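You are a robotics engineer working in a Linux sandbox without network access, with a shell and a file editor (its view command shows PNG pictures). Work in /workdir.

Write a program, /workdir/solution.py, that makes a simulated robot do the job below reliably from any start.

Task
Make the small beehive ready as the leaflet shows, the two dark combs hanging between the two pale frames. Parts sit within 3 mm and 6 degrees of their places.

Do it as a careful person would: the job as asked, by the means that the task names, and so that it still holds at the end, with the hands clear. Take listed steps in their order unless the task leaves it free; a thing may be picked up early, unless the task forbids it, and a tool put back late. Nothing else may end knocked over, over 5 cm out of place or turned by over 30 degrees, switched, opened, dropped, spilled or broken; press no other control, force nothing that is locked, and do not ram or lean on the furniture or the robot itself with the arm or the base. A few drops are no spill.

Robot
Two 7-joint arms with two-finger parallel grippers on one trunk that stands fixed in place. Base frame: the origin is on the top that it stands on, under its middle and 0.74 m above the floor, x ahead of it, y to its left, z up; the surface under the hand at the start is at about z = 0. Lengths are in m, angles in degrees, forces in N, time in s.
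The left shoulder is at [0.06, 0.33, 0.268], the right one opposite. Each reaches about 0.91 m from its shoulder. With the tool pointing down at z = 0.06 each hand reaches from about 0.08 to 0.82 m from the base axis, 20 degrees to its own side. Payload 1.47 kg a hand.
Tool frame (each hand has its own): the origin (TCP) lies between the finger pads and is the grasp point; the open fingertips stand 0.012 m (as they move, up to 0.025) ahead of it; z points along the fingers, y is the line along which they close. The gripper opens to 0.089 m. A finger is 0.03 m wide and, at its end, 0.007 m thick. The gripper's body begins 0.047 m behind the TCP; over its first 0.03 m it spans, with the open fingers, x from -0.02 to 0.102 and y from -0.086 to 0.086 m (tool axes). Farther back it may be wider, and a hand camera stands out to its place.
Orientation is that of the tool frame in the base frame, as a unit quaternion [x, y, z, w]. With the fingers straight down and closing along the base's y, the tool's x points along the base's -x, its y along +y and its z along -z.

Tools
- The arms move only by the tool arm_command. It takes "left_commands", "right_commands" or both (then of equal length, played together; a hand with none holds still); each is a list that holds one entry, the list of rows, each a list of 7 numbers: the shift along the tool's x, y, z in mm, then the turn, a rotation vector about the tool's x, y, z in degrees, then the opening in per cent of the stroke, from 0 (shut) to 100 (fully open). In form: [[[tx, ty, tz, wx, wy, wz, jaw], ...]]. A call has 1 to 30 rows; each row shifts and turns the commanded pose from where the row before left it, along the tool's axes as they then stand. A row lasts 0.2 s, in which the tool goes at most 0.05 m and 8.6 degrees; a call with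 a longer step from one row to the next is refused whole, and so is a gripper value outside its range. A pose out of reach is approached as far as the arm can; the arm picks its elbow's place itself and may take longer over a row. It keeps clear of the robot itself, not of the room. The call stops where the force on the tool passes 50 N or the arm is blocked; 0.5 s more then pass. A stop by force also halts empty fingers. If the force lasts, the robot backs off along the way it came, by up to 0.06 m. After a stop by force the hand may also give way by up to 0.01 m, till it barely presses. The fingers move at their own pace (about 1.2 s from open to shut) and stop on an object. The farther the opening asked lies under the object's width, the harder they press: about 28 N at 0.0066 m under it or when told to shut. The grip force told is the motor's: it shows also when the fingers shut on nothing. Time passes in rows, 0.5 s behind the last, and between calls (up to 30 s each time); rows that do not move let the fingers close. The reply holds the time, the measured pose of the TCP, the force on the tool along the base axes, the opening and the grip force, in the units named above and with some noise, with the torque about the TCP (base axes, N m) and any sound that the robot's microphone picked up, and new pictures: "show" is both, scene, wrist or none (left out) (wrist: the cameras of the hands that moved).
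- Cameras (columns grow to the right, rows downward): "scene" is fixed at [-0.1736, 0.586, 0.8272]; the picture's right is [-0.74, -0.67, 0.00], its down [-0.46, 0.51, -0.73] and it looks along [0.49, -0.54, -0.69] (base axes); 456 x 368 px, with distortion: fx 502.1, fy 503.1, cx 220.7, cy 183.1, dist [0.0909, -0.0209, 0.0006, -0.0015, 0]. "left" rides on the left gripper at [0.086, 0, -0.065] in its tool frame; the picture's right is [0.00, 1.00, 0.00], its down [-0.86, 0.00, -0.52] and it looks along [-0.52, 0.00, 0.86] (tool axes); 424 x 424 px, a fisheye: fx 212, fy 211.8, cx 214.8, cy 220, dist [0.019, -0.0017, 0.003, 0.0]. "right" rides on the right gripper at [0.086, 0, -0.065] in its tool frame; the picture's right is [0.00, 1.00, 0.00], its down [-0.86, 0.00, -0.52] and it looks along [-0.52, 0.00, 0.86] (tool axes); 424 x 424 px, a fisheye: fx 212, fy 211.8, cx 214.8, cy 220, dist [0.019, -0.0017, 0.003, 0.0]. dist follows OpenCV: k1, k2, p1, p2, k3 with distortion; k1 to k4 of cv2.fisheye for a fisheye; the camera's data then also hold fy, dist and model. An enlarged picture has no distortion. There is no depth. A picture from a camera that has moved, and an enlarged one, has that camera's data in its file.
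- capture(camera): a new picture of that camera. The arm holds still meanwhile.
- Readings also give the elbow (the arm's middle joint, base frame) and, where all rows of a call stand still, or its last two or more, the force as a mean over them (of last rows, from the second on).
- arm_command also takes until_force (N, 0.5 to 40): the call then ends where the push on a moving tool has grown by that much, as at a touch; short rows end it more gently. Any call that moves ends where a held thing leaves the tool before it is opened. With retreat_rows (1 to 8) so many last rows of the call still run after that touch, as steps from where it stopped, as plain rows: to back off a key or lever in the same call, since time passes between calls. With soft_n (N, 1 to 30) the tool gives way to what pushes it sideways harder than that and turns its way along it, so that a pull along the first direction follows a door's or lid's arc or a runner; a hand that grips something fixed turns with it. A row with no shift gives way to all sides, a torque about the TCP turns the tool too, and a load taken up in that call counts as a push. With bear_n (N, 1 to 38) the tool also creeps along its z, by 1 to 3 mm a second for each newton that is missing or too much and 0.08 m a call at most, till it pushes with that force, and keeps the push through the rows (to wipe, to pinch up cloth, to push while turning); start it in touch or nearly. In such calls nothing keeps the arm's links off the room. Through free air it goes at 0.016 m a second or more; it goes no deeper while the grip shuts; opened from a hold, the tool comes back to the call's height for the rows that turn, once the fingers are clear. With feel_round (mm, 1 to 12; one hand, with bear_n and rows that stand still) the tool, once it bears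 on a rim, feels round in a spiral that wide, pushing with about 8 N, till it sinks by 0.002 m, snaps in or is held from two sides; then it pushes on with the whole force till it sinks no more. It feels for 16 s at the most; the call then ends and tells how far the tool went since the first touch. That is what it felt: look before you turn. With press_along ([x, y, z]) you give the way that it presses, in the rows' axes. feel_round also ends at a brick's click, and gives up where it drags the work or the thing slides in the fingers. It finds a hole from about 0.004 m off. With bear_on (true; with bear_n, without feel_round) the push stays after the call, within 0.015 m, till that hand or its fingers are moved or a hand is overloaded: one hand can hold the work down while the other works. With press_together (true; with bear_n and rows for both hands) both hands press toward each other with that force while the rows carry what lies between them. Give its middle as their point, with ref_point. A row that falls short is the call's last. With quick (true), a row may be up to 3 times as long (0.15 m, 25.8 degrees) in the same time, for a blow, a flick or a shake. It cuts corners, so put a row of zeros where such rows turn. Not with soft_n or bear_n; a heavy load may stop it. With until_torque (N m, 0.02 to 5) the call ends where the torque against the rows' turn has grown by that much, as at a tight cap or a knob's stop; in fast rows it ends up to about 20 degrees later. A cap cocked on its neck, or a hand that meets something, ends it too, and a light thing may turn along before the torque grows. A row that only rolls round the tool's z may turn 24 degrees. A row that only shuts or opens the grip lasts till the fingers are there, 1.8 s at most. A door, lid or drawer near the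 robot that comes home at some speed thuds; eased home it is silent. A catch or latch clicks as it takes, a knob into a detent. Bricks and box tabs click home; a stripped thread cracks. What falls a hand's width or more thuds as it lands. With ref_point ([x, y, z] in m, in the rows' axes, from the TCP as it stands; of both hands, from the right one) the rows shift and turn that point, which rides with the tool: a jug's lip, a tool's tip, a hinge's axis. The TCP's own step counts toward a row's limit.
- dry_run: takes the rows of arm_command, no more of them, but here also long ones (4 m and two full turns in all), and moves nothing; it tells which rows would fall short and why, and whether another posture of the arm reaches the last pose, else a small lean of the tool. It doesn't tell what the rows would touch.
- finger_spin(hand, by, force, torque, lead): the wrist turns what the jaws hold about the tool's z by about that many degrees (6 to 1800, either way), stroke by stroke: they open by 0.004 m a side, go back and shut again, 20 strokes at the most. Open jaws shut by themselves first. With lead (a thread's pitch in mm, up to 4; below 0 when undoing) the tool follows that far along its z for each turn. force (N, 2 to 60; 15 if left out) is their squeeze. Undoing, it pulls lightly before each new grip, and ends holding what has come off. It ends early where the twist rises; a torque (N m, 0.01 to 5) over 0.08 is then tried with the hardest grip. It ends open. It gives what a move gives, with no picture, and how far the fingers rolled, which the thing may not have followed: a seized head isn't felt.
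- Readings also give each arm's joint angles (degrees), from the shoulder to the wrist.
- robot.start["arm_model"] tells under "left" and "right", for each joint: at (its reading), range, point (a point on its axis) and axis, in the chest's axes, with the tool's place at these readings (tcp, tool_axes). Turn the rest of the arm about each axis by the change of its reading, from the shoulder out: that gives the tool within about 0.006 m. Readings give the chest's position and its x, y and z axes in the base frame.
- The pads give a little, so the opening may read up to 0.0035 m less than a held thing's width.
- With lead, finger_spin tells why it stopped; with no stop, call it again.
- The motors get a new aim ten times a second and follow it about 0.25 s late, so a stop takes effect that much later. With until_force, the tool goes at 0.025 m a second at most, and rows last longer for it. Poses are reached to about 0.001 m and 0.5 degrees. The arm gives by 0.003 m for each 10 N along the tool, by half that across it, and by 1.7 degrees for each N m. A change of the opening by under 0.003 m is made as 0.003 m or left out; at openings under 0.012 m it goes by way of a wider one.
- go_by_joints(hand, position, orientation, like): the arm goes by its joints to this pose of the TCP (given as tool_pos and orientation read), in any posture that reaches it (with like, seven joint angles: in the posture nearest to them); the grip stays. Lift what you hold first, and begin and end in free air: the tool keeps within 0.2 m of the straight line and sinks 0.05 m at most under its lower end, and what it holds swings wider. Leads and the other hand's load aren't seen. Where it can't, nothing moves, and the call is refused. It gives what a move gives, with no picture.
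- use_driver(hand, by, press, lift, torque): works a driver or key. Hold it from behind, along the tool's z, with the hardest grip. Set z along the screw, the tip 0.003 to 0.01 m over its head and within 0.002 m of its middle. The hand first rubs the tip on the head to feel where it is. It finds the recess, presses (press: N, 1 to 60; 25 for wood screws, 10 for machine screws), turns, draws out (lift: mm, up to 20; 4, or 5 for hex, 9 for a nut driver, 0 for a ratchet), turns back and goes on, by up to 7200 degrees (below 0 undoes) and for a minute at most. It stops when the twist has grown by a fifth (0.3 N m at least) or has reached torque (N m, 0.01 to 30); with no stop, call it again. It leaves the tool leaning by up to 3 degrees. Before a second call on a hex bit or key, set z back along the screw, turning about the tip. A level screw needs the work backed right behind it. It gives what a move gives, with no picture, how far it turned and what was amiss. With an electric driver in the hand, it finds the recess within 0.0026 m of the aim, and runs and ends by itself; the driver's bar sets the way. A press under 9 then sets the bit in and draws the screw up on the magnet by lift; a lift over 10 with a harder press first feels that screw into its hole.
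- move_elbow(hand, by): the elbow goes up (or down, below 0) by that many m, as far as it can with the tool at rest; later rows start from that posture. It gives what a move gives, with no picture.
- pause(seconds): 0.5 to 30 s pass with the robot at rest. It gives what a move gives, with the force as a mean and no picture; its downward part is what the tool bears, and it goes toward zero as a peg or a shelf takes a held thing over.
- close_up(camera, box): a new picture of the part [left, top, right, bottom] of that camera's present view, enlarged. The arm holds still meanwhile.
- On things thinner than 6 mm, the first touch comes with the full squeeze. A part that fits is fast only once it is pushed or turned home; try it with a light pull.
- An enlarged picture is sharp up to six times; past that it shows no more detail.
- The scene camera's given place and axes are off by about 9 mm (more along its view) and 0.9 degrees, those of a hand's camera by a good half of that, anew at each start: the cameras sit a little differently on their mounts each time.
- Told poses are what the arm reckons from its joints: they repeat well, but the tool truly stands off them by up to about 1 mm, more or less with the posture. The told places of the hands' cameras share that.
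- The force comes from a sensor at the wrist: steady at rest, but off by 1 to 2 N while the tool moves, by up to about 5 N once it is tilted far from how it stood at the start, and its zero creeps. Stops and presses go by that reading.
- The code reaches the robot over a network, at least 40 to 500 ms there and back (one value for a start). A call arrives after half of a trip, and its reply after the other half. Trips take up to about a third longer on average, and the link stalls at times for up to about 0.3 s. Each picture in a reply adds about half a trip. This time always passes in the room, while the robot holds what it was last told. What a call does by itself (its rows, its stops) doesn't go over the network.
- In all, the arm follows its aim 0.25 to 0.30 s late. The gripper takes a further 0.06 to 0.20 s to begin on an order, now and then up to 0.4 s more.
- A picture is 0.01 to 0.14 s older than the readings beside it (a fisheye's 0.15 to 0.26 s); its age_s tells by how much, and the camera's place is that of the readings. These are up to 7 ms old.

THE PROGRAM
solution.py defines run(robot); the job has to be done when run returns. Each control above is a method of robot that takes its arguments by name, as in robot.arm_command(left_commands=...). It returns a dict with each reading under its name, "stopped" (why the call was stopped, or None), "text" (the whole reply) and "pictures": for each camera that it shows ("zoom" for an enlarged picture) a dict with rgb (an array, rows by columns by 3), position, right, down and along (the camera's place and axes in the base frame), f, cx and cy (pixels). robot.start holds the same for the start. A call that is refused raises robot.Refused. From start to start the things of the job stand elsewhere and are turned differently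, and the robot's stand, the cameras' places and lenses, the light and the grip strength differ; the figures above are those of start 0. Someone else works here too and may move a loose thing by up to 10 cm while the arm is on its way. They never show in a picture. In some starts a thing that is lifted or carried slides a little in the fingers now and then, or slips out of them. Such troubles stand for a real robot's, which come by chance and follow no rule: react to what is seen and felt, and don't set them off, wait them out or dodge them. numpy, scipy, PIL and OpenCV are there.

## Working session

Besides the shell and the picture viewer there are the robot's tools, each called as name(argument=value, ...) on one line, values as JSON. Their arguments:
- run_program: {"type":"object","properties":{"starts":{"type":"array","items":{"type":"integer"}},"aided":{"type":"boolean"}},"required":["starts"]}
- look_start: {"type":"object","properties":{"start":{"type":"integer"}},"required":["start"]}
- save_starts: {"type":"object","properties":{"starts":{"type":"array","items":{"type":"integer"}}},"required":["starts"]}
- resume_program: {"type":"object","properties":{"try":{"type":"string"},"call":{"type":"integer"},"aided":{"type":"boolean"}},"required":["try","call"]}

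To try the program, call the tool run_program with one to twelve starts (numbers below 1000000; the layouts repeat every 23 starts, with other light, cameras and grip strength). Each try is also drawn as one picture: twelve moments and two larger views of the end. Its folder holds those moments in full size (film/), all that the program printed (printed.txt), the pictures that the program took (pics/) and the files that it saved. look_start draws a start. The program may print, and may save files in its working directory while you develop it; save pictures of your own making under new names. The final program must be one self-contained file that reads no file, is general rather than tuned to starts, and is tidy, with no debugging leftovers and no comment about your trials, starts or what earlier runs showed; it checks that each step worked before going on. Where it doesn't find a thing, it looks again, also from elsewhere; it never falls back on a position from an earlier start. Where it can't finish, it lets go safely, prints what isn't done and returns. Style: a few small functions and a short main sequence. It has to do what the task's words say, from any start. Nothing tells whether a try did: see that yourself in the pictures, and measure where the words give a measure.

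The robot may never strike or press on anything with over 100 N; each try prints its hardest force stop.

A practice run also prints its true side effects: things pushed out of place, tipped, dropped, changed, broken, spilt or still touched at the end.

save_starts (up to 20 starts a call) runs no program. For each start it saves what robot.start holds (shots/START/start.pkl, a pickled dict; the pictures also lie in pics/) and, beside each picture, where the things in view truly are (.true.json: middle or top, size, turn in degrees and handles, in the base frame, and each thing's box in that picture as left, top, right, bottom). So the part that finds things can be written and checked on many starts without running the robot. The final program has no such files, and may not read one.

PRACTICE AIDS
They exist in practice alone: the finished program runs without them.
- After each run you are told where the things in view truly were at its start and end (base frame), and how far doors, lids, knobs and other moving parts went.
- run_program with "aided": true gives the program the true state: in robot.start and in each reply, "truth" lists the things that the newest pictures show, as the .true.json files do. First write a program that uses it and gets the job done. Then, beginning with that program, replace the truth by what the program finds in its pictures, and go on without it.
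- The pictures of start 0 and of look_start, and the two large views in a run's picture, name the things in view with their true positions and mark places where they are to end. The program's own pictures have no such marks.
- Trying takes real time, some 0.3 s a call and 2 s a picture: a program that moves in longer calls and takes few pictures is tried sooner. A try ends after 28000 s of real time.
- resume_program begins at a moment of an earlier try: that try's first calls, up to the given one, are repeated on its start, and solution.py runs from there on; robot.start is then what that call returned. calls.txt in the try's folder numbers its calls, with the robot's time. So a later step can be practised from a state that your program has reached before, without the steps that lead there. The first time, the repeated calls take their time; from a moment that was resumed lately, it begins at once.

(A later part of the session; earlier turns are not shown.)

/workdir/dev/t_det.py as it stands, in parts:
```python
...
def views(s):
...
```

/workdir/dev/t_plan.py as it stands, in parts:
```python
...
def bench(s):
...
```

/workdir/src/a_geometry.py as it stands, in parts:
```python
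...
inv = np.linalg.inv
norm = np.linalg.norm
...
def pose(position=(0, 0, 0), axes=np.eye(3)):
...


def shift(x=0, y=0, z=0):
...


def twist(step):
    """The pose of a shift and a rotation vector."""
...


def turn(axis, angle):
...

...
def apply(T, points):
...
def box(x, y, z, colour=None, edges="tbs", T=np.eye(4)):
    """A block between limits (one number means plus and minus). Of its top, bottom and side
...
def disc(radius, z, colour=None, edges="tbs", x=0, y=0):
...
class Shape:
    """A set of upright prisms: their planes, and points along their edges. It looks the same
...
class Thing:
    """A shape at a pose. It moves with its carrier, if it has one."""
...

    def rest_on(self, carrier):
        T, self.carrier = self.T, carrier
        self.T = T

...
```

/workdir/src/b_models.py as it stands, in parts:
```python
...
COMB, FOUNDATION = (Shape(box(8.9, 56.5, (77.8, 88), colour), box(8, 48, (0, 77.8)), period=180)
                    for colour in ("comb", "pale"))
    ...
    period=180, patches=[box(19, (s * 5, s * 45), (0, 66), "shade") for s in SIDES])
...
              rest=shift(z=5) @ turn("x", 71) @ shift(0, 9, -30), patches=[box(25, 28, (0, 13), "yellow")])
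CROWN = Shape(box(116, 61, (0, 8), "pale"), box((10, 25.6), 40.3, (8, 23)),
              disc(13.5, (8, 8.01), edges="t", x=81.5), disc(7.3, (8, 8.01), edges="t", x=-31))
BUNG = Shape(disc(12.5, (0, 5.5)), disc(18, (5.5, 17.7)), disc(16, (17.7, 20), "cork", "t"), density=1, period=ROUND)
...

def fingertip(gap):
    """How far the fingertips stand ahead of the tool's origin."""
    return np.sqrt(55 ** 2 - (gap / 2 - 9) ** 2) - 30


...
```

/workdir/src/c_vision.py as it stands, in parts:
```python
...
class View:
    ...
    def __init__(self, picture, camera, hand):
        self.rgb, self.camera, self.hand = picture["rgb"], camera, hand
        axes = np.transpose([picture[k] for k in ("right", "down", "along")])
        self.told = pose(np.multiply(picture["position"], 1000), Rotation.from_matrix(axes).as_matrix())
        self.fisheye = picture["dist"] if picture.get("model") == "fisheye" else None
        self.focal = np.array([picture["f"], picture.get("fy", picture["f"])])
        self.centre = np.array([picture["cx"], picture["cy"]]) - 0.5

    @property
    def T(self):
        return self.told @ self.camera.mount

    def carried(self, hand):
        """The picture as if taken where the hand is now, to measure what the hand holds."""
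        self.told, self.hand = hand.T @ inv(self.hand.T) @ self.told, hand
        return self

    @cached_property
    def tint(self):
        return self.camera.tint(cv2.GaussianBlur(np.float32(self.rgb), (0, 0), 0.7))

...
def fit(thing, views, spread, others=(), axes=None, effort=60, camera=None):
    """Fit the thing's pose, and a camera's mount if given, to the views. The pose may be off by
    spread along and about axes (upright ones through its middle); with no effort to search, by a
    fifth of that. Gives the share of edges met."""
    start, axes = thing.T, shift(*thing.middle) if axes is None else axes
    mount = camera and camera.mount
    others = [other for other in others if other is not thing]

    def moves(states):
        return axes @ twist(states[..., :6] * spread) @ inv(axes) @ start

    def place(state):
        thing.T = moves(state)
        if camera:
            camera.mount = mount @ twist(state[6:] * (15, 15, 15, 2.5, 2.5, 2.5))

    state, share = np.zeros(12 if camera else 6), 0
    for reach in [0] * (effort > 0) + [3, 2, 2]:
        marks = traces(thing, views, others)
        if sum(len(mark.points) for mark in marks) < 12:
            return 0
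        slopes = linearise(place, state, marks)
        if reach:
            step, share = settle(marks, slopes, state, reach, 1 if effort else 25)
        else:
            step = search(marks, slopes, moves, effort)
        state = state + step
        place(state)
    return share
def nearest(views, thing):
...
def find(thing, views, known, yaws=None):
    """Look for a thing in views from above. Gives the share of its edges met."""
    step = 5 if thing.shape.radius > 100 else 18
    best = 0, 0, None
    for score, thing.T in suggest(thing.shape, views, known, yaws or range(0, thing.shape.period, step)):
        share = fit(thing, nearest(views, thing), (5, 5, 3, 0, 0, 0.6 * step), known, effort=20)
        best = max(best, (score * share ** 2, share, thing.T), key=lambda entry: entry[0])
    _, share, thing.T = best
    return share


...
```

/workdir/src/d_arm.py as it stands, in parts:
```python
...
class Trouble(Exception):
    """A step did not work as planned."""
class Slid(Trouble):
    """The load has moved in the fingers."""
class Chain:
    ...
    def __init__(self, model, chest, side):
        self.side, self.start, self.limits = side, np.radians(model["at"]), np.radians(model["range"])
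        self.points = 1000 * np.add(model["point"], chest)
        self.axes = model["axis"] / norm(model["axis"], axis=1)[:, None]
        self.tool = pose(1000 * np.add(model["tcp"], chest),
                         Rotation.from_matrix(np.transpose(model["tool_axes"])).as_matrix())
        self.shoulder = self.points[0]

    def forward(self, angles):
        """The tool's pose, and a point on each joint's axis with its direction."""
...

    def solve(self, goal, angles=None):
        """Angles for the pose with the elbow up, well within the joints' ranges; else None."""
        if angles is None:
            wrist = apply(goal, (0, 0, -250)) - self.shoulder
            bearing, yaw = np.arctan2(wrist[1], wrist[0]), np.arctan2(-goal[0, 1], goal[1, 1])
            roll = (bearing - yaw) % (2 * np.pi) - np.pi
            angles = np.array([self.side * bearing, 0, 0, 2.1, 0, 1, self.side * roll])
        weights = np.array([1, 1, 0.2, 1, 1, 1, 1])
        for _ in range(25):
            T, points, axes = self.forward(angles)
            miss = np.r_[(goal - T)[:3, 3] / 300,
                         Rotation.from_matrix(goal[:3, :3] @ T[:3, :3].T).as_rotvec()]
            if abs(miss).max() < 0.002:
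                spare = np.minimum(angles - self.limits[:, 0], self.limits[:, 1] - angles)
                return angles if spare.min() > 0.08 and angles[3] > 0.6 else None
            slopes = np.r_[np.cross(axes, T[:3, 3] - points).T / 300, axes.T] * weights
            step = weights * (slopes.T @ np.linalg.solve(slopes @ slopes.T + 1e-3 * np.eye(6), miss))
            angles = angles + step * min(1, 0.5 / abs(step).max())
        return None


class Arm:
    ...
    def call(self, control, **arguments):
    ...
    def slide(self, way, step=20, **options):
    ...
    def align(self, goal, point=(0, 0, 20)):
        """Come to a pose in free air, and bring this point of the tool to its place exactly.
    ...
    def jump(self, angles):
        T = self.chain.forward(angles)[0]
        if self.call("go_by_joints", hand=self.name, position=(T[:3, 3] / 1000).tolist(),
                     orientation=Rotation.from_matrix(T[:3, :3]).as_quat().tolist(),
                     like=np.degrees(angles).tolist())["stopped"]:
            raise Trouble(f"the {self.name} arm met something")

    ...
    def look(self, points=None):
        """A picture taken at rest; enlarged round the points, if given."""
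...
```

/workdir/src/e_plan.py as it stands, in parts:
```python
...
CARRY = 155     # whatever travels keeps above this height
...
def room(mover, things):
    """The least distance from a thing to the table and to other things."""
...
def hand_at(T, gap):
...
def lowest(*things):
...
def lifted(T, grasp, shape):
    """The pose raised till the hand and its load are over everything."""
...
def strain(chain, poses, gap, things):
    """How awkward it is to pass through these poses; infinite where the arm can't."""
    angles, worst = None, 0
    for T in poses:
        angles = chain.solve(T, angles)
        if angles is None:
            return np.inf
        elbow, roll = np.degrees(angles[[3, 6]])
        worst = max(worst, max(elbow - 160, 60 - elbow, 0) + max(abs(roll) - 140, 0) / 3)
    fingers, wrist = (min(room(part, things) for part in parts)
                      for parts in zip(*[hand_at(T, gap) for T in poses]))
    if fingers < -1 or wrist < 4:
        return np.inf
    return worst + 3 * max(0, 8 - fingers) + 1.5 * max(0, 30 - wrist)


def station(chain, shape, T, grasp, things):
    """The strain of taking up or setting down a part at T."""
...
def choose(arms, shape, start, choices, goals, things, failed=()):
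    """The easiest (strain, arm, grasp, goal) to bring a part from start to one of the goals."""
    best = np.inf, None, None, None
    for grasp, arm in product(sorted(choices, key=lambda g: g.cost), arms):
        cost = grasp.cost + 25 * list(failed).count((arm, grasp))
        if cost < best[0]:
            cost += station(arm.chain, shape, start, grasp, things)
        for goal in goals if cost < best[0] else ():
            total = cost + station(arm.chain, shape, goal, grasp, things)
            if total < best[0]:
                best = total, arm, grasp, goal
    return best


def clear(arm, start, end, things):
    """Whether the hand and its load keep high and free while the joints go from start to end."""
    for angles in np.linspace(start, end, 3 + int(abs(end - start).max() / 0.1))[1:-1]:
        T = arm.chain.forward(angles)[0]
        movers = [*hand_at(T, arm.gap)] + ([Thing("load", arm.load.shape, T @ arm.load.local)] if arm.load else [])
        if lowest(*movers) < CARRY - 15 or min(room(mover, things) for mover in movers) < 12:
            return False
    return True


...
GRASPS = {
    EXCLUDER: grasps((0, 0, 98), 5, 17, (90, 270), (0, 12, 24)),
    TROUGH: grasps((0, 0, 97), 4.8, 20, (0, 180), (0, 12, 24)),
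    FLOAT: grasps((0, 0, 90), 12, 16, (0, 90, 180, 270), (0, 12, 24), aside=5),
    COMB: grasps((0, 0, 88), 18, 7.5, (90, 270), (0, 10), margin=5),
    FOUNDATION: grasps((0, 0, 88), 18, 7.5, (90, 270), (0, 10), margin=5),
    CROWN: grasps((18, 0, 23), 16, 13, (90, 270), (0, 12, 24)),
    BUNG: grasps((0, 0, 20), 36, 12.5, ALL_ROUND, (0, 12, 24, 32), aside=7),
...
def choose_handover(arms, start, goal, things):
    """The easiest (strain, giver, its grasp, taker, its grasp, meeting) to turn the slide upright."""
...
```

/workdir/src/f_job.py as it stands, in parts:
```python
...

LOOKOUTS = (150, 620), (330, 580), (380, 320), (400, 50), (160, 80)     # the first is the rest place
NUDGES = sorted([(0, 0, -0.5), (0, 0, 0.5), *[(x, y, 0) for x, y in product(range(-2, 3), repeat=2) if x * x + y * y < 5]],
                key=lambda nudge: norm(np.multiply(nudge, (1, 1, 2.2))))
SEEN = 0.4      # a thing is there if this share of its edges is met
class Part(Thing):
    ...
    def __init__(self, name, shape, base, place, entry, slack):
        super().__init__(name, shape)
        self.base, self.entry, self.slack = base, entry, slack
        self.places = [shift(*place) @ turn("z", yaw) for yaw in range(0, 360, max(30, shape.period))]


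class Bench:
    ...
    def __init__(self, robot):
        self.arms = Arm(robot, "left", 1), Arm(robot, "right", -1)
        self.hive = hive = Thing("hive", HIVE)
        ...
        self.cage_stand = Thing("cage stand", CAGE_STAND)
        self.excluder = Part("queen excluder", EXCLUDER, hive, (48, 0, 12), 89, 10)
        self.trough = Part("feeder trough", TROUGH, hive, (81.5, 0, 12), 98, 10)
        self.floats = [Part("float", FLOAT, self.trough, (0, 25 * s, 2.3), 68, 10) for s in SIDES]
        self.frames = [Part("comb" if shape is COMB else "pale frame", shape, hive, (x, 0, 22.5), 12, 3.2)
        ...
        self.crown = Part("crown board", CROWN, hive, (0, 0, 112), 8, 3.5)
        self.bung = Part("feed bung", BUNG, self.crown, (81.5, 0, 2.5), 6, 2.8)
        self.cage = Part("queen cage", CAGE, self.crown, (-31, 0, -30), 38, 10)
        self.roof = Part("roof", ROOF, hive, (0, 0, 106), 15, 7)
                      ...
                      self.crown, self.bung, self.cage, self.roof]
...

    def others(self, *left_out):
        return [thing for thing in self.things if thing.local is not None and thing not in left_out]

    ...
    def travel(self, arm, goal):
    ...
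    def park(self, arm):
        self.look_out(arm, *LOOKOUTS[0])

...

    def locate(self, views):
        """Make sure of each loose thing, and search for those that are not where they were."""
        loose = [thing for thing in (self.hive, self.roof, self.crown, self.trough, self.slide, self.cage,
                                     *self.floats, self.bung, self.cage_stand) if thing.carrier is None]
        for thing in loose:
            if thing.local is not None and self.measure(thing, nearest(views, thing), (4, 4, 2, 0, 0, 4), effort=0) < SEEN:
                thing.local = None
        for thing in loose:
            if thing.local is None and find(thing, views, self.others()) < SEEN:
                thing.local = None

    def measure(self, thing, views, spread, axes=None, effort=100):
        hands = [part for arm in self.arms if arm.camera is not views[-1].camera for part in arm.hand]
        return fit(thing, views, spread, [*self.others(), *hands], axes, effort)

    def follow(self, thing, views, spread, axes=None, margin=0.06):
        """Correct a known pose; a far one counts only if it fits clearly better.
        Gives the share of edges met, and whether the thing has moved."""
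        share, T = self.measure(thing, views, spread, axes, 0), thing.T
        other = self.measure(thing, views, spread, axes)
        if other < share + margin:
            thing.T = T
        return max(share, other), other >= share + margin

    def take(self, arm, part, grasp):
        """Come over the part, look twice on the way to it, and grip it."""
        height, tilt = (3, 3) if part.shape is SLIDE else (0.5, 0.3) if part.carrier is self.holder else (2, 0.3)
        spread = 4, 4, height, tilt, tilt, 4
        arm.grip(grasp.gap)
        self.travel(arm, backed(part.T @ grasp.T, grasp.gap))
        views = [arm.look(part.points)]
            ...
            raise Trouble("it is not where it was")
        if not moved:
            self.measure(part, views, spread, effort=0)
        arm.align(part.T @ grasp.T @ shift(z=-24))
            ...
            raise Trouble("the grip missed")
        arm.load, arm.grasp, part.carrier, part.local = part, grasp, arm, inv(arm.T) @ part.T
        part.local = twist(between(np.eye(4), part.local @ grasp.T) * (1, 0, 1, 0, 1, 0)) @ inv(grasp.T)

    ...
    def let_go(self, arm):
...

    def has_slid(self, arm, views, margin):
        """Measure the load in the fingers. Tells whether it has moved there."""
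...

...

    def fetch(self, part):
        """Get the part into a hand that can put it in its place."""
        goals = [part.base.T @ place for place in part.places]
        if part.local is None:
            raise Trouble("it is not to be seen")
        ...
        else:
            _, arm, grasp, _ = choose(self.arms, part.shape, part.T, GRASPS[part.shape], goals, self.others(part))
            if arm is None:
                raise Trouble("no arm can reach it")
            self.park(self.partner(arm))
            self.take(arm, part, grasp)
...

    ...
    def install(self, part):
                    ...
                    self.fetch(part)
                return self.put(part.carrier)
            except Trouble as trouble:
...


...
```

```bash
cd /workdir/src; python3 - <<'EOF'
def sub(f,*pairs):
    s=open(f).read()
    for a,b in pairs:
        assert a in s,(f,a); s=s.replace(a,b)
    open(f,'w').write(s)
sub('a_geometry.py',('''    def rest_on(self, carrier):''','''    @property
    def known(self):
        return self.local is not None and getattr(self.carrier, "known", True)

    def rest_on(self, carrier):'''))
sub('b_models.py',('FLOAT = Shape(box(18.8, 18.8, (0, 10), "cork"), disc(6, (10, 90), "cork"), period=90)','FLOAT = Shape(box(18.9, 18.9, (0, 9.8), "cork"), disc(6, (9.8, 89)), disc(5, (89, 90), "cork", "t"), period=90)'),
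 ('box((10, 25.6), 40.3, (8, 23))','box((9.7, 25.3), 39.7, (8, 23))'),('disc(13.5, (8, 8.01), edges="t", x=81.5), disc(7.3, (8, 8.01), edges="t", x=-31)','disc(14, (8, 8.01), edges="t", x=81.6), disc(8, (8, 8.01), edges="t", x=-30.8)'),
 ('''

def fingertip(gap):''','''RESTING_ARM = Shape(disc(133, (150, 640)), density=0.5)     # the room that the other arm keeps from it


def fingertip(gap):'''))
sub('c_vision.py',('''        if sum(len(mark.points) for mark in marks) < 12:
            return 0''','''        if sum(len(mark.points) for mark in marks) < 25:
            return np.nan'''),('Gives the share of edges met."""\n    start','Gives the share of edges met, or nan if too few are in view."""\n    start'),
 ('''        best = max(best, (score * share ** 2, share, thing.T), key=lambda entry: entry[0])''','''        if score * share ** 2 > best[0]:
            best = score * share ** 2, share, thing.T'''))
sub('d_arm.py',('''        self.shoulder = self.points[0]
''','''        self.shoulder = self.points[0]
        self.neighbour = Thing("other arm", RESTING_ARM, shift(*self.shoulder * (1, -1, 0)))
'''),('''    def solve(self, goal''','''    def stages(self, start, end):
        """Angles on the way to end, between which the tool goes nearly straight."""
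        path = np.array([self.forward(angles)[0][:3, 3] for angles in np.linspace(start, end, 7)])
        if (norm(path - np.linspace(path[0], path[-1], 7), axis=1).max() < 120
                and path[:, 2].min() > path[[0, -1], 2].min() - 30):
            return [end]
        return self.stages(start, (start + end) / 2) + self.stages((start + end) / 2, end)

    def solve(self, goal'''),
('''        T = self.chain.forward(angles)[0]
        if self.call("go_by_joints", hand=self.name, position=(T[:3, 3] / 1000).tolist(),
                     orientation=Rotation.from_matrix(T[:3, :3]).as_quat().tolist(),
                     like=np.degrees(angles).tolist())["stopped"]:
            raise Trouble(f"the {self.name} arm met something")''','''        for stage in self.chain.stages(self.angles, angles):
            T = self.chain.forward(stage)[0]
            if self.call("go_by_joints", hand=self.name, position=(T[:3, 3] / 1000).tolist(),
                         orientation=Rotation.from_matrix(T[:3, :3]).as_quat().tolist(),
                         like=np.degrees(stage).tolist())["stopped"]:
                raise Trouble(f"the {self.name} arm met something")'''))
sub('e_plan.py',('min(room(part, things) for part in parts)','min(room(part, [*things, chain.neighbour]) for part in parts)'),
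('''        if lowest(*movers) < CARRY - 15 or min(room(mover, things) for mover in movers) < 12:''','''        if (lowest(*movers) < CARRY - 15 or min(room(mover, things) for mover in movers) < 12
                or room(movers[1], [arm.chain.neighbour]) < 0):'''),
('(0, 0, 98), 5, 17','(0, 0, 98), 5, 24'),('4.8, 20,','4.8, 24,'),('12, 16, (0, 90','12, 20, (0, 90'),('88), 18, 7.5, (90, 270), (0, 10), margin=5','88), 18, 13, (90, 270), (0, 10), margin=4'),('(18, 0, 23), 16','(17.5, 0, 23), 16'),
("25 * list(failed)","40 * list(failed)"))
s=open('f_job.py').read()
s=s.replace("LOOKOUTS = (150, 620), (330, 580), (380, 320), (400, 50), (160, 80)     # the first is the rest place","REST = 150, 800\nLOOKOUTS = (150, 620), (330, 580), (380, 320), (400, 50), (160, 80)").replace("*LOOKOUTS[0])","*REST)")
s=s.replace("thing.local is not None and thing not in left_out","thing.known and thing not in left_out").replace("(0, 25 * s, 2.3)","(0, 25 * s, 3)").replace("(81.5, 0, 2.5)","(81.6, 0, 2.5)").replace("(-31, 0, -30)","(-30.8, 0, -30)").replace("(48, 0, 12), 89","(48, 0, 12.5), 89").replace("(81.5, 0, 12), 98","(81.5, 0, 12.5), 98")
s=s.replace('''        self.base, self.entry, self.slack = base, entry, slack
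''','''        self.base, self.entry, self.slack = base, entry, slack
        self.fall = 7 * (shape in (COMB, FOUNDATION))     # fingers on a frame may have no room lower down
''')
a=s.index('    def locate('); b=s.index('    def take(')
s=s[:a]+'''    def locate(self, views):
        """Make sure of each loose thing, and search for those that are not where they were."""
        loose = [self.hive, self.roof, self.crown, self.trough, self.slide, self.cage, *self.floats, self.bung, self.cage_stand]
        loose = [thing for thing in loose[:1 if any(arm.load for arm in self.arms) else None] if thing.carrier is None]
        for thing in loose:
            if thing.known and not self.follow(thing, nearest(views, thing), (4, 4, 1, 0, 0, 4))[0] > SEEN:
                thing.local = None
        for thing in loose:
            if not thing.known and find(thing, views, self.others()) < SEEN:
                thing.local = None

    def measure(self, thing, views, spread, axes=None, effort=100):
        hands = [part for arm in self.arms if arm.camera is not views[-1].camera for part in arm.hand]
        return fit(thing, views, spread, [*self.others(), *hands], axes, effort)

    def follow(self, thing, views, spread, axes=None, margin=0.06):
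        """Correct a known pose; a far one counts only if it fits clearly better.
        Gives the share of edges met, and how far the thing has moved."""
        start, points = thing.T, thing.points
        best, T = SEEN - 0.1, start
        for width, effort, handicap in ((np.minimum(spread, 0.6), 25, 0), (spread, 100, margin)):
            thing.T = start
            self.measure(thing, views, width, axes, effort)
            share = self.measure(thing, views, spread, axes, 0)
            if share - handicap > best:
                best, T = share, thing.T
        thing.T = T
        return np.nan if np.isnan(share) else best, norm(thing.points - points, axis=1).max()

'''+s[b:]
s=s.replace('''        if not moved:
            self.measure(part, views, spread, effort=0)''','''        if moved < 3:
            self.measure(part, views, spread, effort=0)''')
s=s.replace('''        arm.load, arm.grasp, part.carrier, part.local = part, grasp, arm, inv(arm.T) @ part.T
        part.local = twist(''','''        part.origin = part.T
        part.rest_on(arm)
        arm.load, arm.grasp = part, grasp
        part.local = twist(''')
a=s.index('    def has_slid('); b=s.index('    def fetch(')
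s=s[:a]+'''    def slippage(self, arm, views, margin):
        """Measure the load in the fingers. Gives how far it has moved there."""
        part = arm.load
        y, z = arm.T[:3, 1], part.T[:3, 2]
        axes = pose(apply(arm.T, (0, 0, 15)), Rotation.from_matrix(np.c_[np.cross(y, z), y, z]).as_matrix())
        return self.follow(part, views, (3, 0.6, 4.5, 0.4, 4, 5 if part.shape is FLOAT else 0.4), axes, margin)[1]

    def watch_hive(self, view):
        if self.follow(self.hive, [view], (4, 4, 0.5, 0, 0, 2))[0] < SEEN - 0.05:
            raise Trouble("the hive is not where it was")

    def sight(self, arm, place):
        """Look at the load and at its place, and correct the base's pose."""
        part = arm.load
        view = arm.look(np.r_[part.points, apply(part.base.T @ place, part.shape.points)])
        self.follow(part.base, [view], (2, 2, 0.5, 0, 0, 0.7), margin=0.1)
        return view

    def put(self, arm):
        """Bring the load over its place, see how it sits in the fingers, and ease it home."""
        part = arm.load
        place = min(part.places, key=lambda place: station(
            arm.chain, part.shape, shift(z=part.fall) @ part.base.T @ place, arm.grasp, self.others(part)))
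        lead = 0, 0, 78 * (part in self.frames)
        off_wall = -7 * (part.shape is SLIDE)

        def above(z, x=0, y=0, yaw=0):
            return part.base.T @ shift(x, y, z) @ place @ turn("z", yaw) @ inv(part.local)

        def height():
            return (apply(part.T, lead) - apply(part.base.T @ place, lead))[2]

        def lower(z, step, force):
            return height() < z + 0.5 or arm.slide((0, 0, z - height()), step, until_force=force)

        self.travel(arm, shift(10, 10, 12) @ lifted(above(0, y=off_wall), inv(part.local), part.shape))
        wide = arm.look(np.r_[part.points, self.hive.points])
        self.watch_hive(wide)
        arm.slide((-10, -10, -12))
        self.slippage(arm, [wide.carried(arm.hand[0]), self.sight(arm, place)], 0.04)
        arm.align(above(height(), y=off_wall), apply(part.local, lead))
        if not lower(part.entry + 8, 5, 5):
            raise Trouble("it met something")
        stop = next((z for z in range(part.fall, 0, -1)
                     if room(hand_at(above(z - 1), arm.grasp.gap)[0], self.others(part)) < 0.5), -10)
        for x, y, yaw in NUDGES:
            if self.slippage(arm, [self.sight(arm, place)], 0.13) > 4:
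                raise Slid("it slid in the fingers")
            arm.align(above(part.entry + 4, x, y, yaw), apply(part.local, lead))
            if (lower(max(4, stop, part.entry - 14), 1.5, 3) and lower(max(4, stop), 5, 5)
                    and lower(stop, 1, 3) or height() < part.slack):
                break
            arm.slide((0, 0, max(2, part.entry + 4 - height())), 5)
        else:
            raise Trouble("it would not go in")
        part.T = shift(z=-height()) @ part.T
        part.rest_on(part.base)
        self.let_go(arm)

    def check(self, arm, part):
        """See that a part sits in its place."""
        view = arm.look(np.r_[part.points, self.hive.points])
        if part is not self.roof:
            self.watch_hive(view)
        share, moved = self.follow(part, [view], (3, 3, 3, 2, 2, 2), margin=0.15)
        if share < SEEN - 0.05 or moved > 5:
            raise Trouble("it does not sit right")

'''+s[b:]
s=s.replace("goals = [part.base.T @ place for place in part.places]","goals = [shift(z=part.fall) @ part.base.T @ place for place in part.places]").replace("if part.local is None:","if not part.known:")
s=s.replace('''                return self.put(part.carrier)''','''                arm = part.carrier
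                self.put(arm)
                return self.check(arm, part)''')
s=s.replace('''GRASPS[part.shape], goals, self.others(part))
            if arm is None:
                raise Trouble("no arm can reach it")
''','''GRASPS[part.shape], goals, self.others(part), part.tried)
            if arm is None:
                raise Trouble("no arm can reach it")
            part.tried.append((arm, grasp))
''').replace("self.base, self.entry, self.slack = base, entry, slack","self.base, self.entry, self.slack, self.tried = base, entry, slack, []")
open('f_job.py','w').write(s)
EOF
cd ../dev; cat > t_all.py <<'EOF'
from t_plan import *
for s in map(int,sys.argv[1:] or range(23)):
    B=bench(s); out=[]
    for p in B.parts:
        goals=[shift(z=p.fall)@p.base.T@q for q in p.places]
        if p is B.slide: c,a,*_=choose_handover(B.arms,p.T,goals[0],B.others(p))
        else: c,a,g,_=choose(B.arms,p.shape,p.T,GRASPS[p.shape],goals,B.others(p))
        out.append('%s%.0f'%(a.name[0],c) if a else '#'+p.name.split()[-1]); p.T=p.base.T@p.places[0]
    print(s,*out,flush=True)
EOF
export OMP_NUM_THREADS=1; (python3 t_all.py 0 1 2 3 4 5 6 7 8 9 10 11 > /tmp/a &  python3 t_all.py 12 13 14 15 16 17 18 19 20 21 22 > /tmp/b; wait); cat /tmp/a /tmp/b
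```

```text
0 l14 l13 l19 r19 l33 r20 l29 r27 l43 l11 r16 r39 r0
1 l19 l13 l28 l38 l34 r29 l31 l32 l56 l6 r22 r72 l0
2 l9 r16 r42 l26 l20 l20 r15 r19 r31 r22 r27 r17 r0
3 r0 l12 r19 r19 l21 l21 l15 l27 r69 r50 r16 r23 r0
4 l7 l0 l19 l19 l36 l42 l28 l39 #slide l12 r26 r17 r0
5 r0 r0 l19 l31 l20 l23 l15 r21 l31 r9 r47 r17 r0
6 l8 l1 l19 r19 l29 r21 l24 l29 #slide l0 r44 r36 r0
7 l7 l10 l25 l32 l27 l32 l19 l29 #slide r0 r18 r52 l0
8 l8 l15 l19 l19 r21 r21 r20 r19 l43 l6 r80 r56 r0
9 r12 l0 r29 l19 l24 l28 r29 r35 r34 r41 r17 r31 r6
10 r8 l0 l102 l19 l22 l19 r15 r19 l31 r8 r42 r28 r0
11 l15 l0 l19 l19 l35 r28 l30 l34 l38 l0 l20 r18 r0
12 l0 l0 l19 l55 l24 l26 l25 l34 l40 l0 r36 r56 r0
13 l13 l0 l22 l19 l33 l32 l27 l32 l31 l8 l46 l20 r0
14 l3 l0 l19 l19 l33 l37 l24 l35 l46 r28 l16 r17 r0
15 r1 l0 l19 r38 r20 l23 r21 l24 #slide r25 r40 r19 r0
16 l24 l2 l21 l19 r29 r19 l33 r19 l43 l15 r55 r33 r0
17 r21 r47 r37 r45 r37 l30 l19 l19 #slide r51 r31 r31 r10
18 l0 r0 l62 r51 l20 l20 l15 l24 r55 r32 r16 r67 r0
19 r0 l0 l29 r29 r21 l21 r15 l19 l35 r32 r18 r17 r0
20 r23 r34 r91 r42 r37 l20 l15 l19 #slide r25 r42 r22 r6
21 l7 l13 l45 l48 l22 l20 l15 l19 #slide l0 r53 r17 r0
22 l0 l0 l19 l19 l29 l49 l21 l37 #slide l0 l16 r17 l0
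```

```bash
cd /workdir; ls; ls dev src; wc -l src/*; cat dev/build.py; cat dev/debug_tail.py
```

```text
dev
old
pics
runs
shots
solution.py
src
start0
dev:
build.py
calib0.py
calib1.py
calib2.py
calib3.py
cmp.py
col.py
core.py
data.py
debug_tail.py
dims.py
dump.py
layouts.py
lib0.py
lib1.py
logs.py
m_grip.py
m_hive.py
m_left.py
m_right.py
mont.py
rep.py
summ.py
sv.py
t1.py
t2.py
t_all.py
t_cal.py
t_crown.py
t_det.py
t_ik.py
t_plan.py
t_slide.py
t_slip.py
vis.py

src:
a_geometry.py
b_models.py
c_vision.py
d_arm.py
e_plan.py
f_job.py
  160 src/a_geometry.py
   80 src/b_models.py
  323 src/c_vision.py
  145 src/d_arm.py
  173 src/e_plan.py
  309 src/f_job.py
 1190 total
import glob,sys
s=''.join(open(f).read()+('\n' if i<9 else '') for i,f in enumerate(sorted(glob.glob('/workdir/src/[a-y]_*.py')))).rstrip('\n')+'\n'
if 'final' not in sys.argv:
    s+=open('/workdir/dev/debug_tail.py').read()+'ONLY = %r\nSKIP = %r\n'%([a for a in sys.argv[1:] if a!='skip'],'skip' in sys.argv)
open('/workdir/solution.py','w').write(s); compile(s,'solution.py','exec'); print(len(s.split('\n')),'lines')


# ================================================================ development logging
import pickle, time, traceback, sys
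np.set_printoptions(linewidth=200, suppress=True, precision=1)
_L = dict(views=[], fits=[], lines=[]); _S = dict(clock=0, bench=None, truth=None, depth=0)
def _show(T): return np.r_[T[:3, 3], Rotation.from_matrix(T[:3, :3]).as_euler('ZYX', degrees=True)].round(1)
def _say(*a): _L['lines'].append('%6.1f ' % _S['clock'] + ' '.join(map(str, a)))
_NM = {'pale frame': 'foundation frame', 'comb': 'comb frame', 'float': 'cork float', 'roof': 'hive roof'}
def _watch(arm, truth):
    p = arm.load
    if not p: _S[arm.name] = None; return
    tr = [t for t in truth if t['name'] == _NM.get(p.name, p.name)]
    if not tr: return
    t = min(tr, key=lambda t: norm(np.multiply(t['centre'], 1000) - p.middle)); c = apply(inv(arm.T), np.multiply(t['centre'], 1000))
    old = _S.get(arm.name)
    if old is None or old[0] is not p or norm(c - old[1]) > 2.2:
        _S[arm.name] = p, c
        if old and old[0] is p: _say('SLIP', p.name, 'by', c - old[1], 'tilt', t['tilt'], 'dyaw %.0f' % wrap(t['yaw'] - _show(p.T)[3], min(p.shape.period, 180)), 'z %.0f' % (1000 * t['centre'][2]))
_call = Arm.call
def _call2(self, control, **kw):
    load, self.load = self.load, None
    try: r = _call(self, control, **kw)
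    finally: self.load = load
    _S['clock'] = r['clock']
    if r.get('truth'): _S['truth'] = r['truth']; _watch(self, r['truth'])
    if control in ('arm_command', 'go_by_joints'):
        rows = kw.get(self.name + '_commands', [[]])[0]
        sound = [l for l in r['text'].split('\n') if 'sound' in l.lower() or 'heard' in l.lower()]
        _say('   ', self.name[0], control[:2], len(rows), kw.get('until_force', ''), _show(self.T), 'gap %.1f' % self.gap, 'F', np.array(r[self.name + '_contact_force']),
             np.degrees(self.angles).round().astype(int) if control[0] == 'g' else '', 'STOP ' + r['stopped'].replace('the force on the tool changed by as much as was asked', 'touch').replace('stopped in ', '').split(';')[0] if r['stopped'] else '', *sound)
    if self.load and self.gap < self.grasp.width / 2: raise Trouble("it slipped out of the fingers")
    return r
Arm.call = _call2
_vinit = View.__init__
def _vinit2(self, picture, camera, hand):
    _vinit(self, picture, camera, hand); self.n = len(_L['views'])
    p = dict(picture); p['rgb'] = cv2.imencode('.png', np.ascontiguousarray(p['rgb']))[1]
    arm = next((a for a in (_S['bench'].arms if _S['bench'] else []) if a.camera is camera), None)
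    _L['views'].append(dict(picture=p, T=hand.T, gap=arm.gap if arm else 89, arm=arm and arm.name, clock=_S['clock'], truth=_S['truth']))
View.__init__ = _vinit2
_names = {id(v): k for k, v in list(globals().items()) if isinstance(v, Shape)}
_fit = fit
def fit(thing, views, spread, others=(), axes=None, effort=60, camera=None):
    T0 = thing.T; m0 = [v.camera.mount for v in views]
    q = _fit(thing, views, spread, others, axes, effort, camera)
    if not _S['depth']:
        A = shift(*apply(T0, thing.shape.middle)) if axes is None else axes
        _say('fit#%d%s' % (len(_L['fits']), '*' if effort else ''), thing.name, [v.n for v in views], 'share %.2f' % q, 'd', between(A, thing.T @ inv(T0) @ A), 'at', _show(thing.T),
             between(np.eye(4), camera.mount).round(2) if camera else '')
        _L['fits'].append(dict(name=thing.name, shape=_names[id(thing.shape)], T0=T0, T=thing.T, views=[v.n for v in views], spread=spread, axes=axes, effort=effort, told=[(v.told, v.hand.T) for v in views], share=q, m0=m0,
            mounts=[v.camera.mount for v in views], tables=[v.camera.table for v in views], others=[(o.name, _names.get(id(o.shape)), o.T) for o in others if o is not thing]))
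    return q
_find = find
def find(thing, views, *a, **k):
    _S['depth'] += 1; t = time.process_time()
    try: q = _find(thing, views, *a, **k)
    finally: _S['depth'] -= 1
    _say('find', thing.name, 'share %.2f' % q, None if thing.local is None else _show(thing.T), '%.1fs' % (time.process_time() - t)); return q
_tinit = Trouble.__init__
def _tinit2(self, *a): _tinit(self, *a); _say('TROUBLE', *a)
Trouble.__init__ = _tinit2
_binit = Bench.__init__
def _binit2(self, robot):
    _binit(self, robot); _S['bench'] = self
    if ONLY: self.parts = [p for p in self.parts if p.name.split()[-1] in ONLY]
Bench.__init__ = _binit2
_install = Bench.install
def _install2(self, part):
    _S['part'] = part.name; _say('=====', part.name, None if part.local is None else _show(part.T))
    try: _install(self, part)
    except Trouble:
        if part is self.slide and not any(a.load for a in self.arms) and SKIP: return
        raise
    e = min((between(p, inv(part.base.T) @ part.T) for p in part.places), key=lambda e: abs(e[5])); _say('done', part.name, e)
Bench.install = _install2
_run = run
class _Spy:
    def __init__(s, robot): s.r = robot
    def __getattr__(s, k):
        f = getattr(s.r, k)
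        if k not in ('capture', 'close_up'): return f
        def g(**kw):
            r = f(**kw); _S['truth'] = r.get('truth'); return r
        return g
def run(robot):
    try: _run(_Spy(robot))
    except Exception as e:
        _say(traceback.format_exc() if not isinstance(e, Trouble) else ''); print('ENDED', repr(e), traceback.format_exc().split('\n')[-5:-2] if not isinstance(e, Trouble) else '')
    finally:
        pickle.dump(_L, open('log.pkl', 'wb')); open('log.txt', 'w').write('\n'.join(_L['lines']) + '\n')
```

```bash
cd /workdir/src; cat a_geometry.py b_models.py
```

```text
"""Assemble the small beehive in the order of its leaflet.

Every thing is a small solid model. It is found by its colours in the hand cameras' pictures
and then fitted to their edges. Lengths are in mm, angles in degrees, poses are 4 x 4 matrices.
"""
from functools import cached_property, lru_cache
from itertools import permutations, product

import cv2
import numpy as np
from scipy.optimize import least_squares
from scipy.spatial.transform import Rotation

inv = np.linalg.inv
norm = np.linalg.norm


# ---------------------------------------------------------------- geometry

def pose(position=(0, 0, 0), axes=np.eye(3)):
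    T = np.tile(np.eye(4), (*np.shape(position)[:-1], 1, 1))
    T[..., :3, :3], T[..., :3, 3] = axes, position
    return T


def shift(x=0, y=0, z=0):
    return pose((x, y, z))


def twist(step):
    """The pose of a shift and a rotation vector."""
    return pose(step[..., :3], Rotation.from_rotvec(step[..., 3:], degrees=True).as_matrix())


def turn(axis, angle):
    return twist(angle * np.eye(6)[3 + "xyz".index(axis)])


def between(A, B):
    """The shift and the rotation vector that lead from A to B, in A's axes."""
    T = inv(A) @ B
    return np.r_[T[:3, 3], Rotation.from_matrix(T[:3, :3]).as_rotvec(degrees=True)]


def wrap(angle, period):
    return (angle + period / 2) % period - period / 2


def apply(T, points):
    return np.asarray(points) @ T[:3, :3].T + T[:3, 3]


def box(x, y, z, colour=None, edges="tbs", T=np.eye(4)):
    """A block between limits (one number means plus and minus). Of its top, bottom and side
    edges those named show in pictures; colour is that of its top."""
    (x0, x1), (y0, y1) = (sorted(v) if np.ndim(v) else (-v, v) for v in (x, y))
    return np.array([[x0, y0], [x1, y0], [x1, y1], [x0, y1]], float), z, colour, edges, T


def disc(radius, z, colour=None, edges="tbs", x=0, y=0):
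    angles = np.linspace(0, 2 * np.pi, 20, endpoint=False)
    return np.c_[np.cos(angles), np.sin(angles)] * radius + (x, y), z, colour, edges, np.eye(4)


class Shape:
    """A set of upright prisms: their planes, and points along their edges. It looks the same
    when turned by period, lies on the table as rest says, and shows patches from above."""

    def __init__(self, *solids, density=2, period=360, rest=np.eye(4), patches=None):
        self.solids, self.period, self.rest, self.patches = solids, period, rest, {}
        for outline, (_, top), colour, _, _ in patches or solids:
            if colour:
                self.patches.setdefault((colour, top), []).append(outline)
        planes, samples = [], []
        up = np.array([0, 0, 1.0])
        for outline, (z0, z1), _, edges, T in solids:
            R = T[:3, :3]
            low, high = (np.c_[outline, np.full(len(outline), z)] for z in (z0, z1))
            sides = np.roll(low, -1, 0) - low
            normals = np.cross(sides, up) / norm(sides, axis=1)[:, None]
            planes.append(np.r_[np.c_[normals, -(normals * low).sum(1)],
                                [[*up, -z1], [*-up, z0]]] @ inv(T))
            for i, normal in enumerate(normals):
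                for kind, first, way, other in (("t", high[i], sides[i], up),
                                                ("b", low[i], sides[i], -up),
                                                ("s", low[i], high[i] - low[i], normals[i - 1])):
                    count = max(1, round(density * np.sqrt(norm(way))))
                    samples += [[*apply(T, first + way * (k + 0.5) / count), *R @ way / norm(way),
                                 *R @ normal, *R @ other, kind in edges] for k in range(count)]
        self.first = np.cumsum([0] + [len(p) for p in planes[:-1]])
        self.planes = np.concatenate(planes)
        self.points, self.ways, self.left, self.right, shown = np.split(np.array(samples),
                                                                        [3, 6, 9, 12], axis=1)
        self.shown = shown[:, 0] > 0
        self.low, self.high = self.points.min(0), self.points.max(0)
        self.middle = (self.low + self.high) / 2
        self.radius = norm(self.high - self.middle)

    def heights(self, points):
        return points @ self.planes[:, :3].T + self.planes[:, 3]

    def distance(self, points):
        """About how far each point lies outside."""
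        return np.maximum.reduceat(self.heights(points), self.first, axis=1).min(1)

    def hides(self, eye, points):
        """Which points the shape hides from the eye."""
        here, there = self.heights(points) + 0.2, self.heights(eye) + 0.2
        part = here / (here - there + 1e-9)
        enter = np.maximum.reduceat(np.where(here > there, part, 0), self.first, axis=1)
        leave = np.minimum.reduceat(np.where(here <= there, part, 1), self.first, axis=1)
        return (np.maximum(enter, 0) < leave).any(1)

    def facing(self, eye):
        """The edge points that face the eye; of round sides only the outline."""
        left, right = (((eye - self.points) * n).sum(1) > 0 for n in (self.left, self.right))
        sharp = (self.left * self.right).sum(1) < 0.5
        return np.flatnonzero(self.shown & np.where(sharp, left | right, left != right))


class Thing:
    """A shape at a pose. It moves with its carrier, if it has one."""

    def __init__(self, name, shape, local=None, carrier=None):
        self.name, self.shape, self.local, self.carrier = name, shape, local, carrier

    @property
    def T(self):
        return self.carrier.T @ self.local if self.carrier else self.local

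    @T.setter
    def T(self, T):
        self.local = inv(self.carrier.T) @ T if self.carrier else T

    @property
    def known(self):
        return self.local is not None and getattr(self.carrier, "known", True)

    def rest_on(self, carrier):
        T, self.carrier = self.T, carrier
        self.T = T

    @property
    def middle(self):
        return apply(self.T, self.shape.middle)

    @property
    def points(self):
        return apply(self.T, self.shape.points)

    def hides(self, eye, points):
        back = inv(self.T)
        return self.shape.hides(apply(back, eye), apply(back, points))

    def distance(self, points):
        return self.shape.distance(apply(inv(self.T), points))

    def distance_to_box(self, points):
        local = apply(inv(self.T), points)
        return np.maximum(local - self.shape.high, self.shape.low - local).max(1)

# ---------------------------------------------------------------- the things

SIDES = (1, -1)
ROUND = 18      # the period of round things
FRAME_PLACES = (23, -13, -49, -85)
HOLDER_PLACES = (100, 60, 20, -20)

HIVE = Shape(
    *[solid for s in SIDES for solid in (
        box(123, (s * 62.2, s * 68), (12.5, 120), "green"),
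        box((s * 117.3, s * 123), 62.2, (12.5, 120), "green"),
        box((s * 107.2, s * 117.3), 58.1, (12, 112)),
        box(117.3, (s * 58.1, s * 62.2), (12, 112)),
        box(107.2, (s * 52.2, s * 58.1), (12, 100.5)),
        *[box(x, (s * 52.3, s * 57.7), (100.5, 106.8))
          for x in ((33.3, 107), (-2.7, 12.5), (-38.7, -23.5), (-74.7, -59.5), (-107, -95.5))],
        *[box(x, (s * 46.5, s * 52.2), (12, 99.5)) for x in ((39.9, 44.7), (51.3, 56.1))],
        box((-40 + s * 26.3, -40 + s * 32), (-76.5, -68), (11.5, 49.5)),
        box((-40 + s * 19.1, -40 + s * 26.3), (-76.5, -73.7), (11.5, 49.5)))],
    box(123, 68, (0, 12.5), edges="s"),
    box((-80, 0), (-97, -68), (0, 11.5)), density=1.5)

HOLDER = Shape(
    box(120, 63.7, (0, 12)),
    *[solid for s in SIDES for solid in (
        box((-44, 120), (s * 50.5, s * 62), (86, 96)),
        *[box((x - 5, x + 5), (s * 50.5, s * 62), (12, 86), edges="") for x in (-39, 115)],
        *[box((x - 3, x + 3), (s * 50.5, s * 63), (96, 101), edges="") for x in (-40, 0, 40, 80)],
        *[box((x + s * 3.6, x + s * 8.3), 19.7, (12, 34)) for x in (-104.8, -67.5)])], density=1.5)
FULL_HOLDER = Shape(*HOLDER.solids, box((-70, -65), 51, (12, 110)),
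                    *[box((x - 9.5, x + 9.5), 57, (96, 106), "comb pale") for x in HOLDER_PLACES],
                    *[box((x - 4, x + 4), 48, (18, 96), edges="") for x in HOLDER_PLACES], density=1.5)
COMB, FOUNDATION = (Shape(box(8.9, 56.5, (77.8, 88), colour), box(8, 48, (0, 77.8)), period=180)
                    for colour in ("comb", "pale"))
EXCLUDER = Shape(box(2.5, 43.7, (0, 98), "metal", "t"), *[box(2.5, (s * 44.2, s * 51), (0, 98)) for s in SIDES], period=180)
TROUGH = Shape(
    *[solid for s in SIDES for solid in (
        box((s * 21.1, s * 23.4), 50, (0, 69.5)),
        box(21.1, (s * 47.7, s * 50), (0, 69.5), edges="t"))],
    box(20.5, 2.4, (2, 97)), box(23.4, 50, (0, 2.3), edges="b"),
    period=180, patches=[box(19, (s * 5, s * 45), (0, 66), "shade") for s in SIDES])
FLOAT = Shape(box(18.9, 18.9, (0, 9.8), "cork"), disc(6, (9.8, 89)), disc(5, (89, 90), "cork", "t"), period=90)
SLIDE = Shape(box(25, (-4, 0), (0, 60)), box(7, (-18, -4), (40, 60)),
              rest=shift(z=5) @ turn("x", 71) @ shift(0, 9, -30), patches=[box(25, 28, (0, 13), "yellow")])
CROWN = Shape(box(116, 61, (0, 8), "pale"), box((9.7, 25.3), 39.7, (8, 23)),
              disc(14, (8, 8.01), edges="t", x=81.6), disc(8, (8, 8.01), edges="t", x=-30.8))
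BUNG = Shape(disc(12.5, (0, 5.5)), disc(18, (5.5, 17.7)), disc(16, (17.7, 20), "cork", "t"), density=1, period=ROUND)
CAGE = Shape(disc(7, (0, 38)), disc(12, (38, 52)), disc(10, (52, 54), "yellow", "t"), density=1, period=ROUND)
ROOF = Shape(box(135, 80, (35, 37), "metal"), box(133, 78, (0, 35)), box(59, 9.5, (37, 57), "red"),
             period=180)
CAGE_STAND = Shape(box(18, 52, (0, 8), "pale cork"), disc(12, (8, 50), y=-35))
LEAFLET = Shape(
    box(210, (0, 3), (0, 297), T=shift(y=-96) @ turn("x", -27)),
    box(210, (3, 40), (0, 297), edges="", T=shift(y=-96) @ turn("x", -27)),
    box(210, (0, 96), (0, 150), edges=""), density=1.5,
    patches=[box(210, (-96, -90), (0, 6), "paper"),
             *[box((s * 202, s * 210), (z / 2 - 116, z / 2 - 76), (0, z), "paper") for s in SIDES for z in (45, 120)]])
STAND = Shape(*[disc(radius, z, x=60, y=330 * s) for s in SIDES for radius, z in ((64, (0, 180)), (85, (180, 340)))],
              disc(52, (0, 70)), box((-120, 64), 34, (0, 105)), box((-80, 20), 20, (105, 350)), density=0.7)
RESTING_ARM = Shape(disc(133, (150, 640)), density=0.5)     # the room that the other arm keeps from it


def fingertip(gap):
    """How far the fingertips stand ahead of the tool's origin."""
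    return np.sqrt(55 ** 2 - (gap / 2 - 9) ** 2) - 30


@lru_cache(maxsize=None)
def fingers_shape(gap):
    tip, half = fingertip(gap), gap / 2
    return Shape(*[solid for s in SIDES for solid in (
        box(15, (s * half, s * (half + 7)), (tip - 40, tip)),
        box(8, (s * half, s * (half + 14)), (tip - 42, tip - 9)),
        box(15, (s * half, s * (half + 30)), (-47, tip - 42)),
        box(15, (s * half, s * (half + 52)), (-75, tip - 58)))], box((-20, 30), 50, (-100, -47)), density=1)


WRIST = Shape(box(37, 50, (-150, -100)), box((-56, -30), 17, (-122, -80)), box(44, 44, (-300, -150)),
              box((30, 115), 15, (-125, -90)), box((76, 115), 15, (-100, -62)), density=0.8)
```

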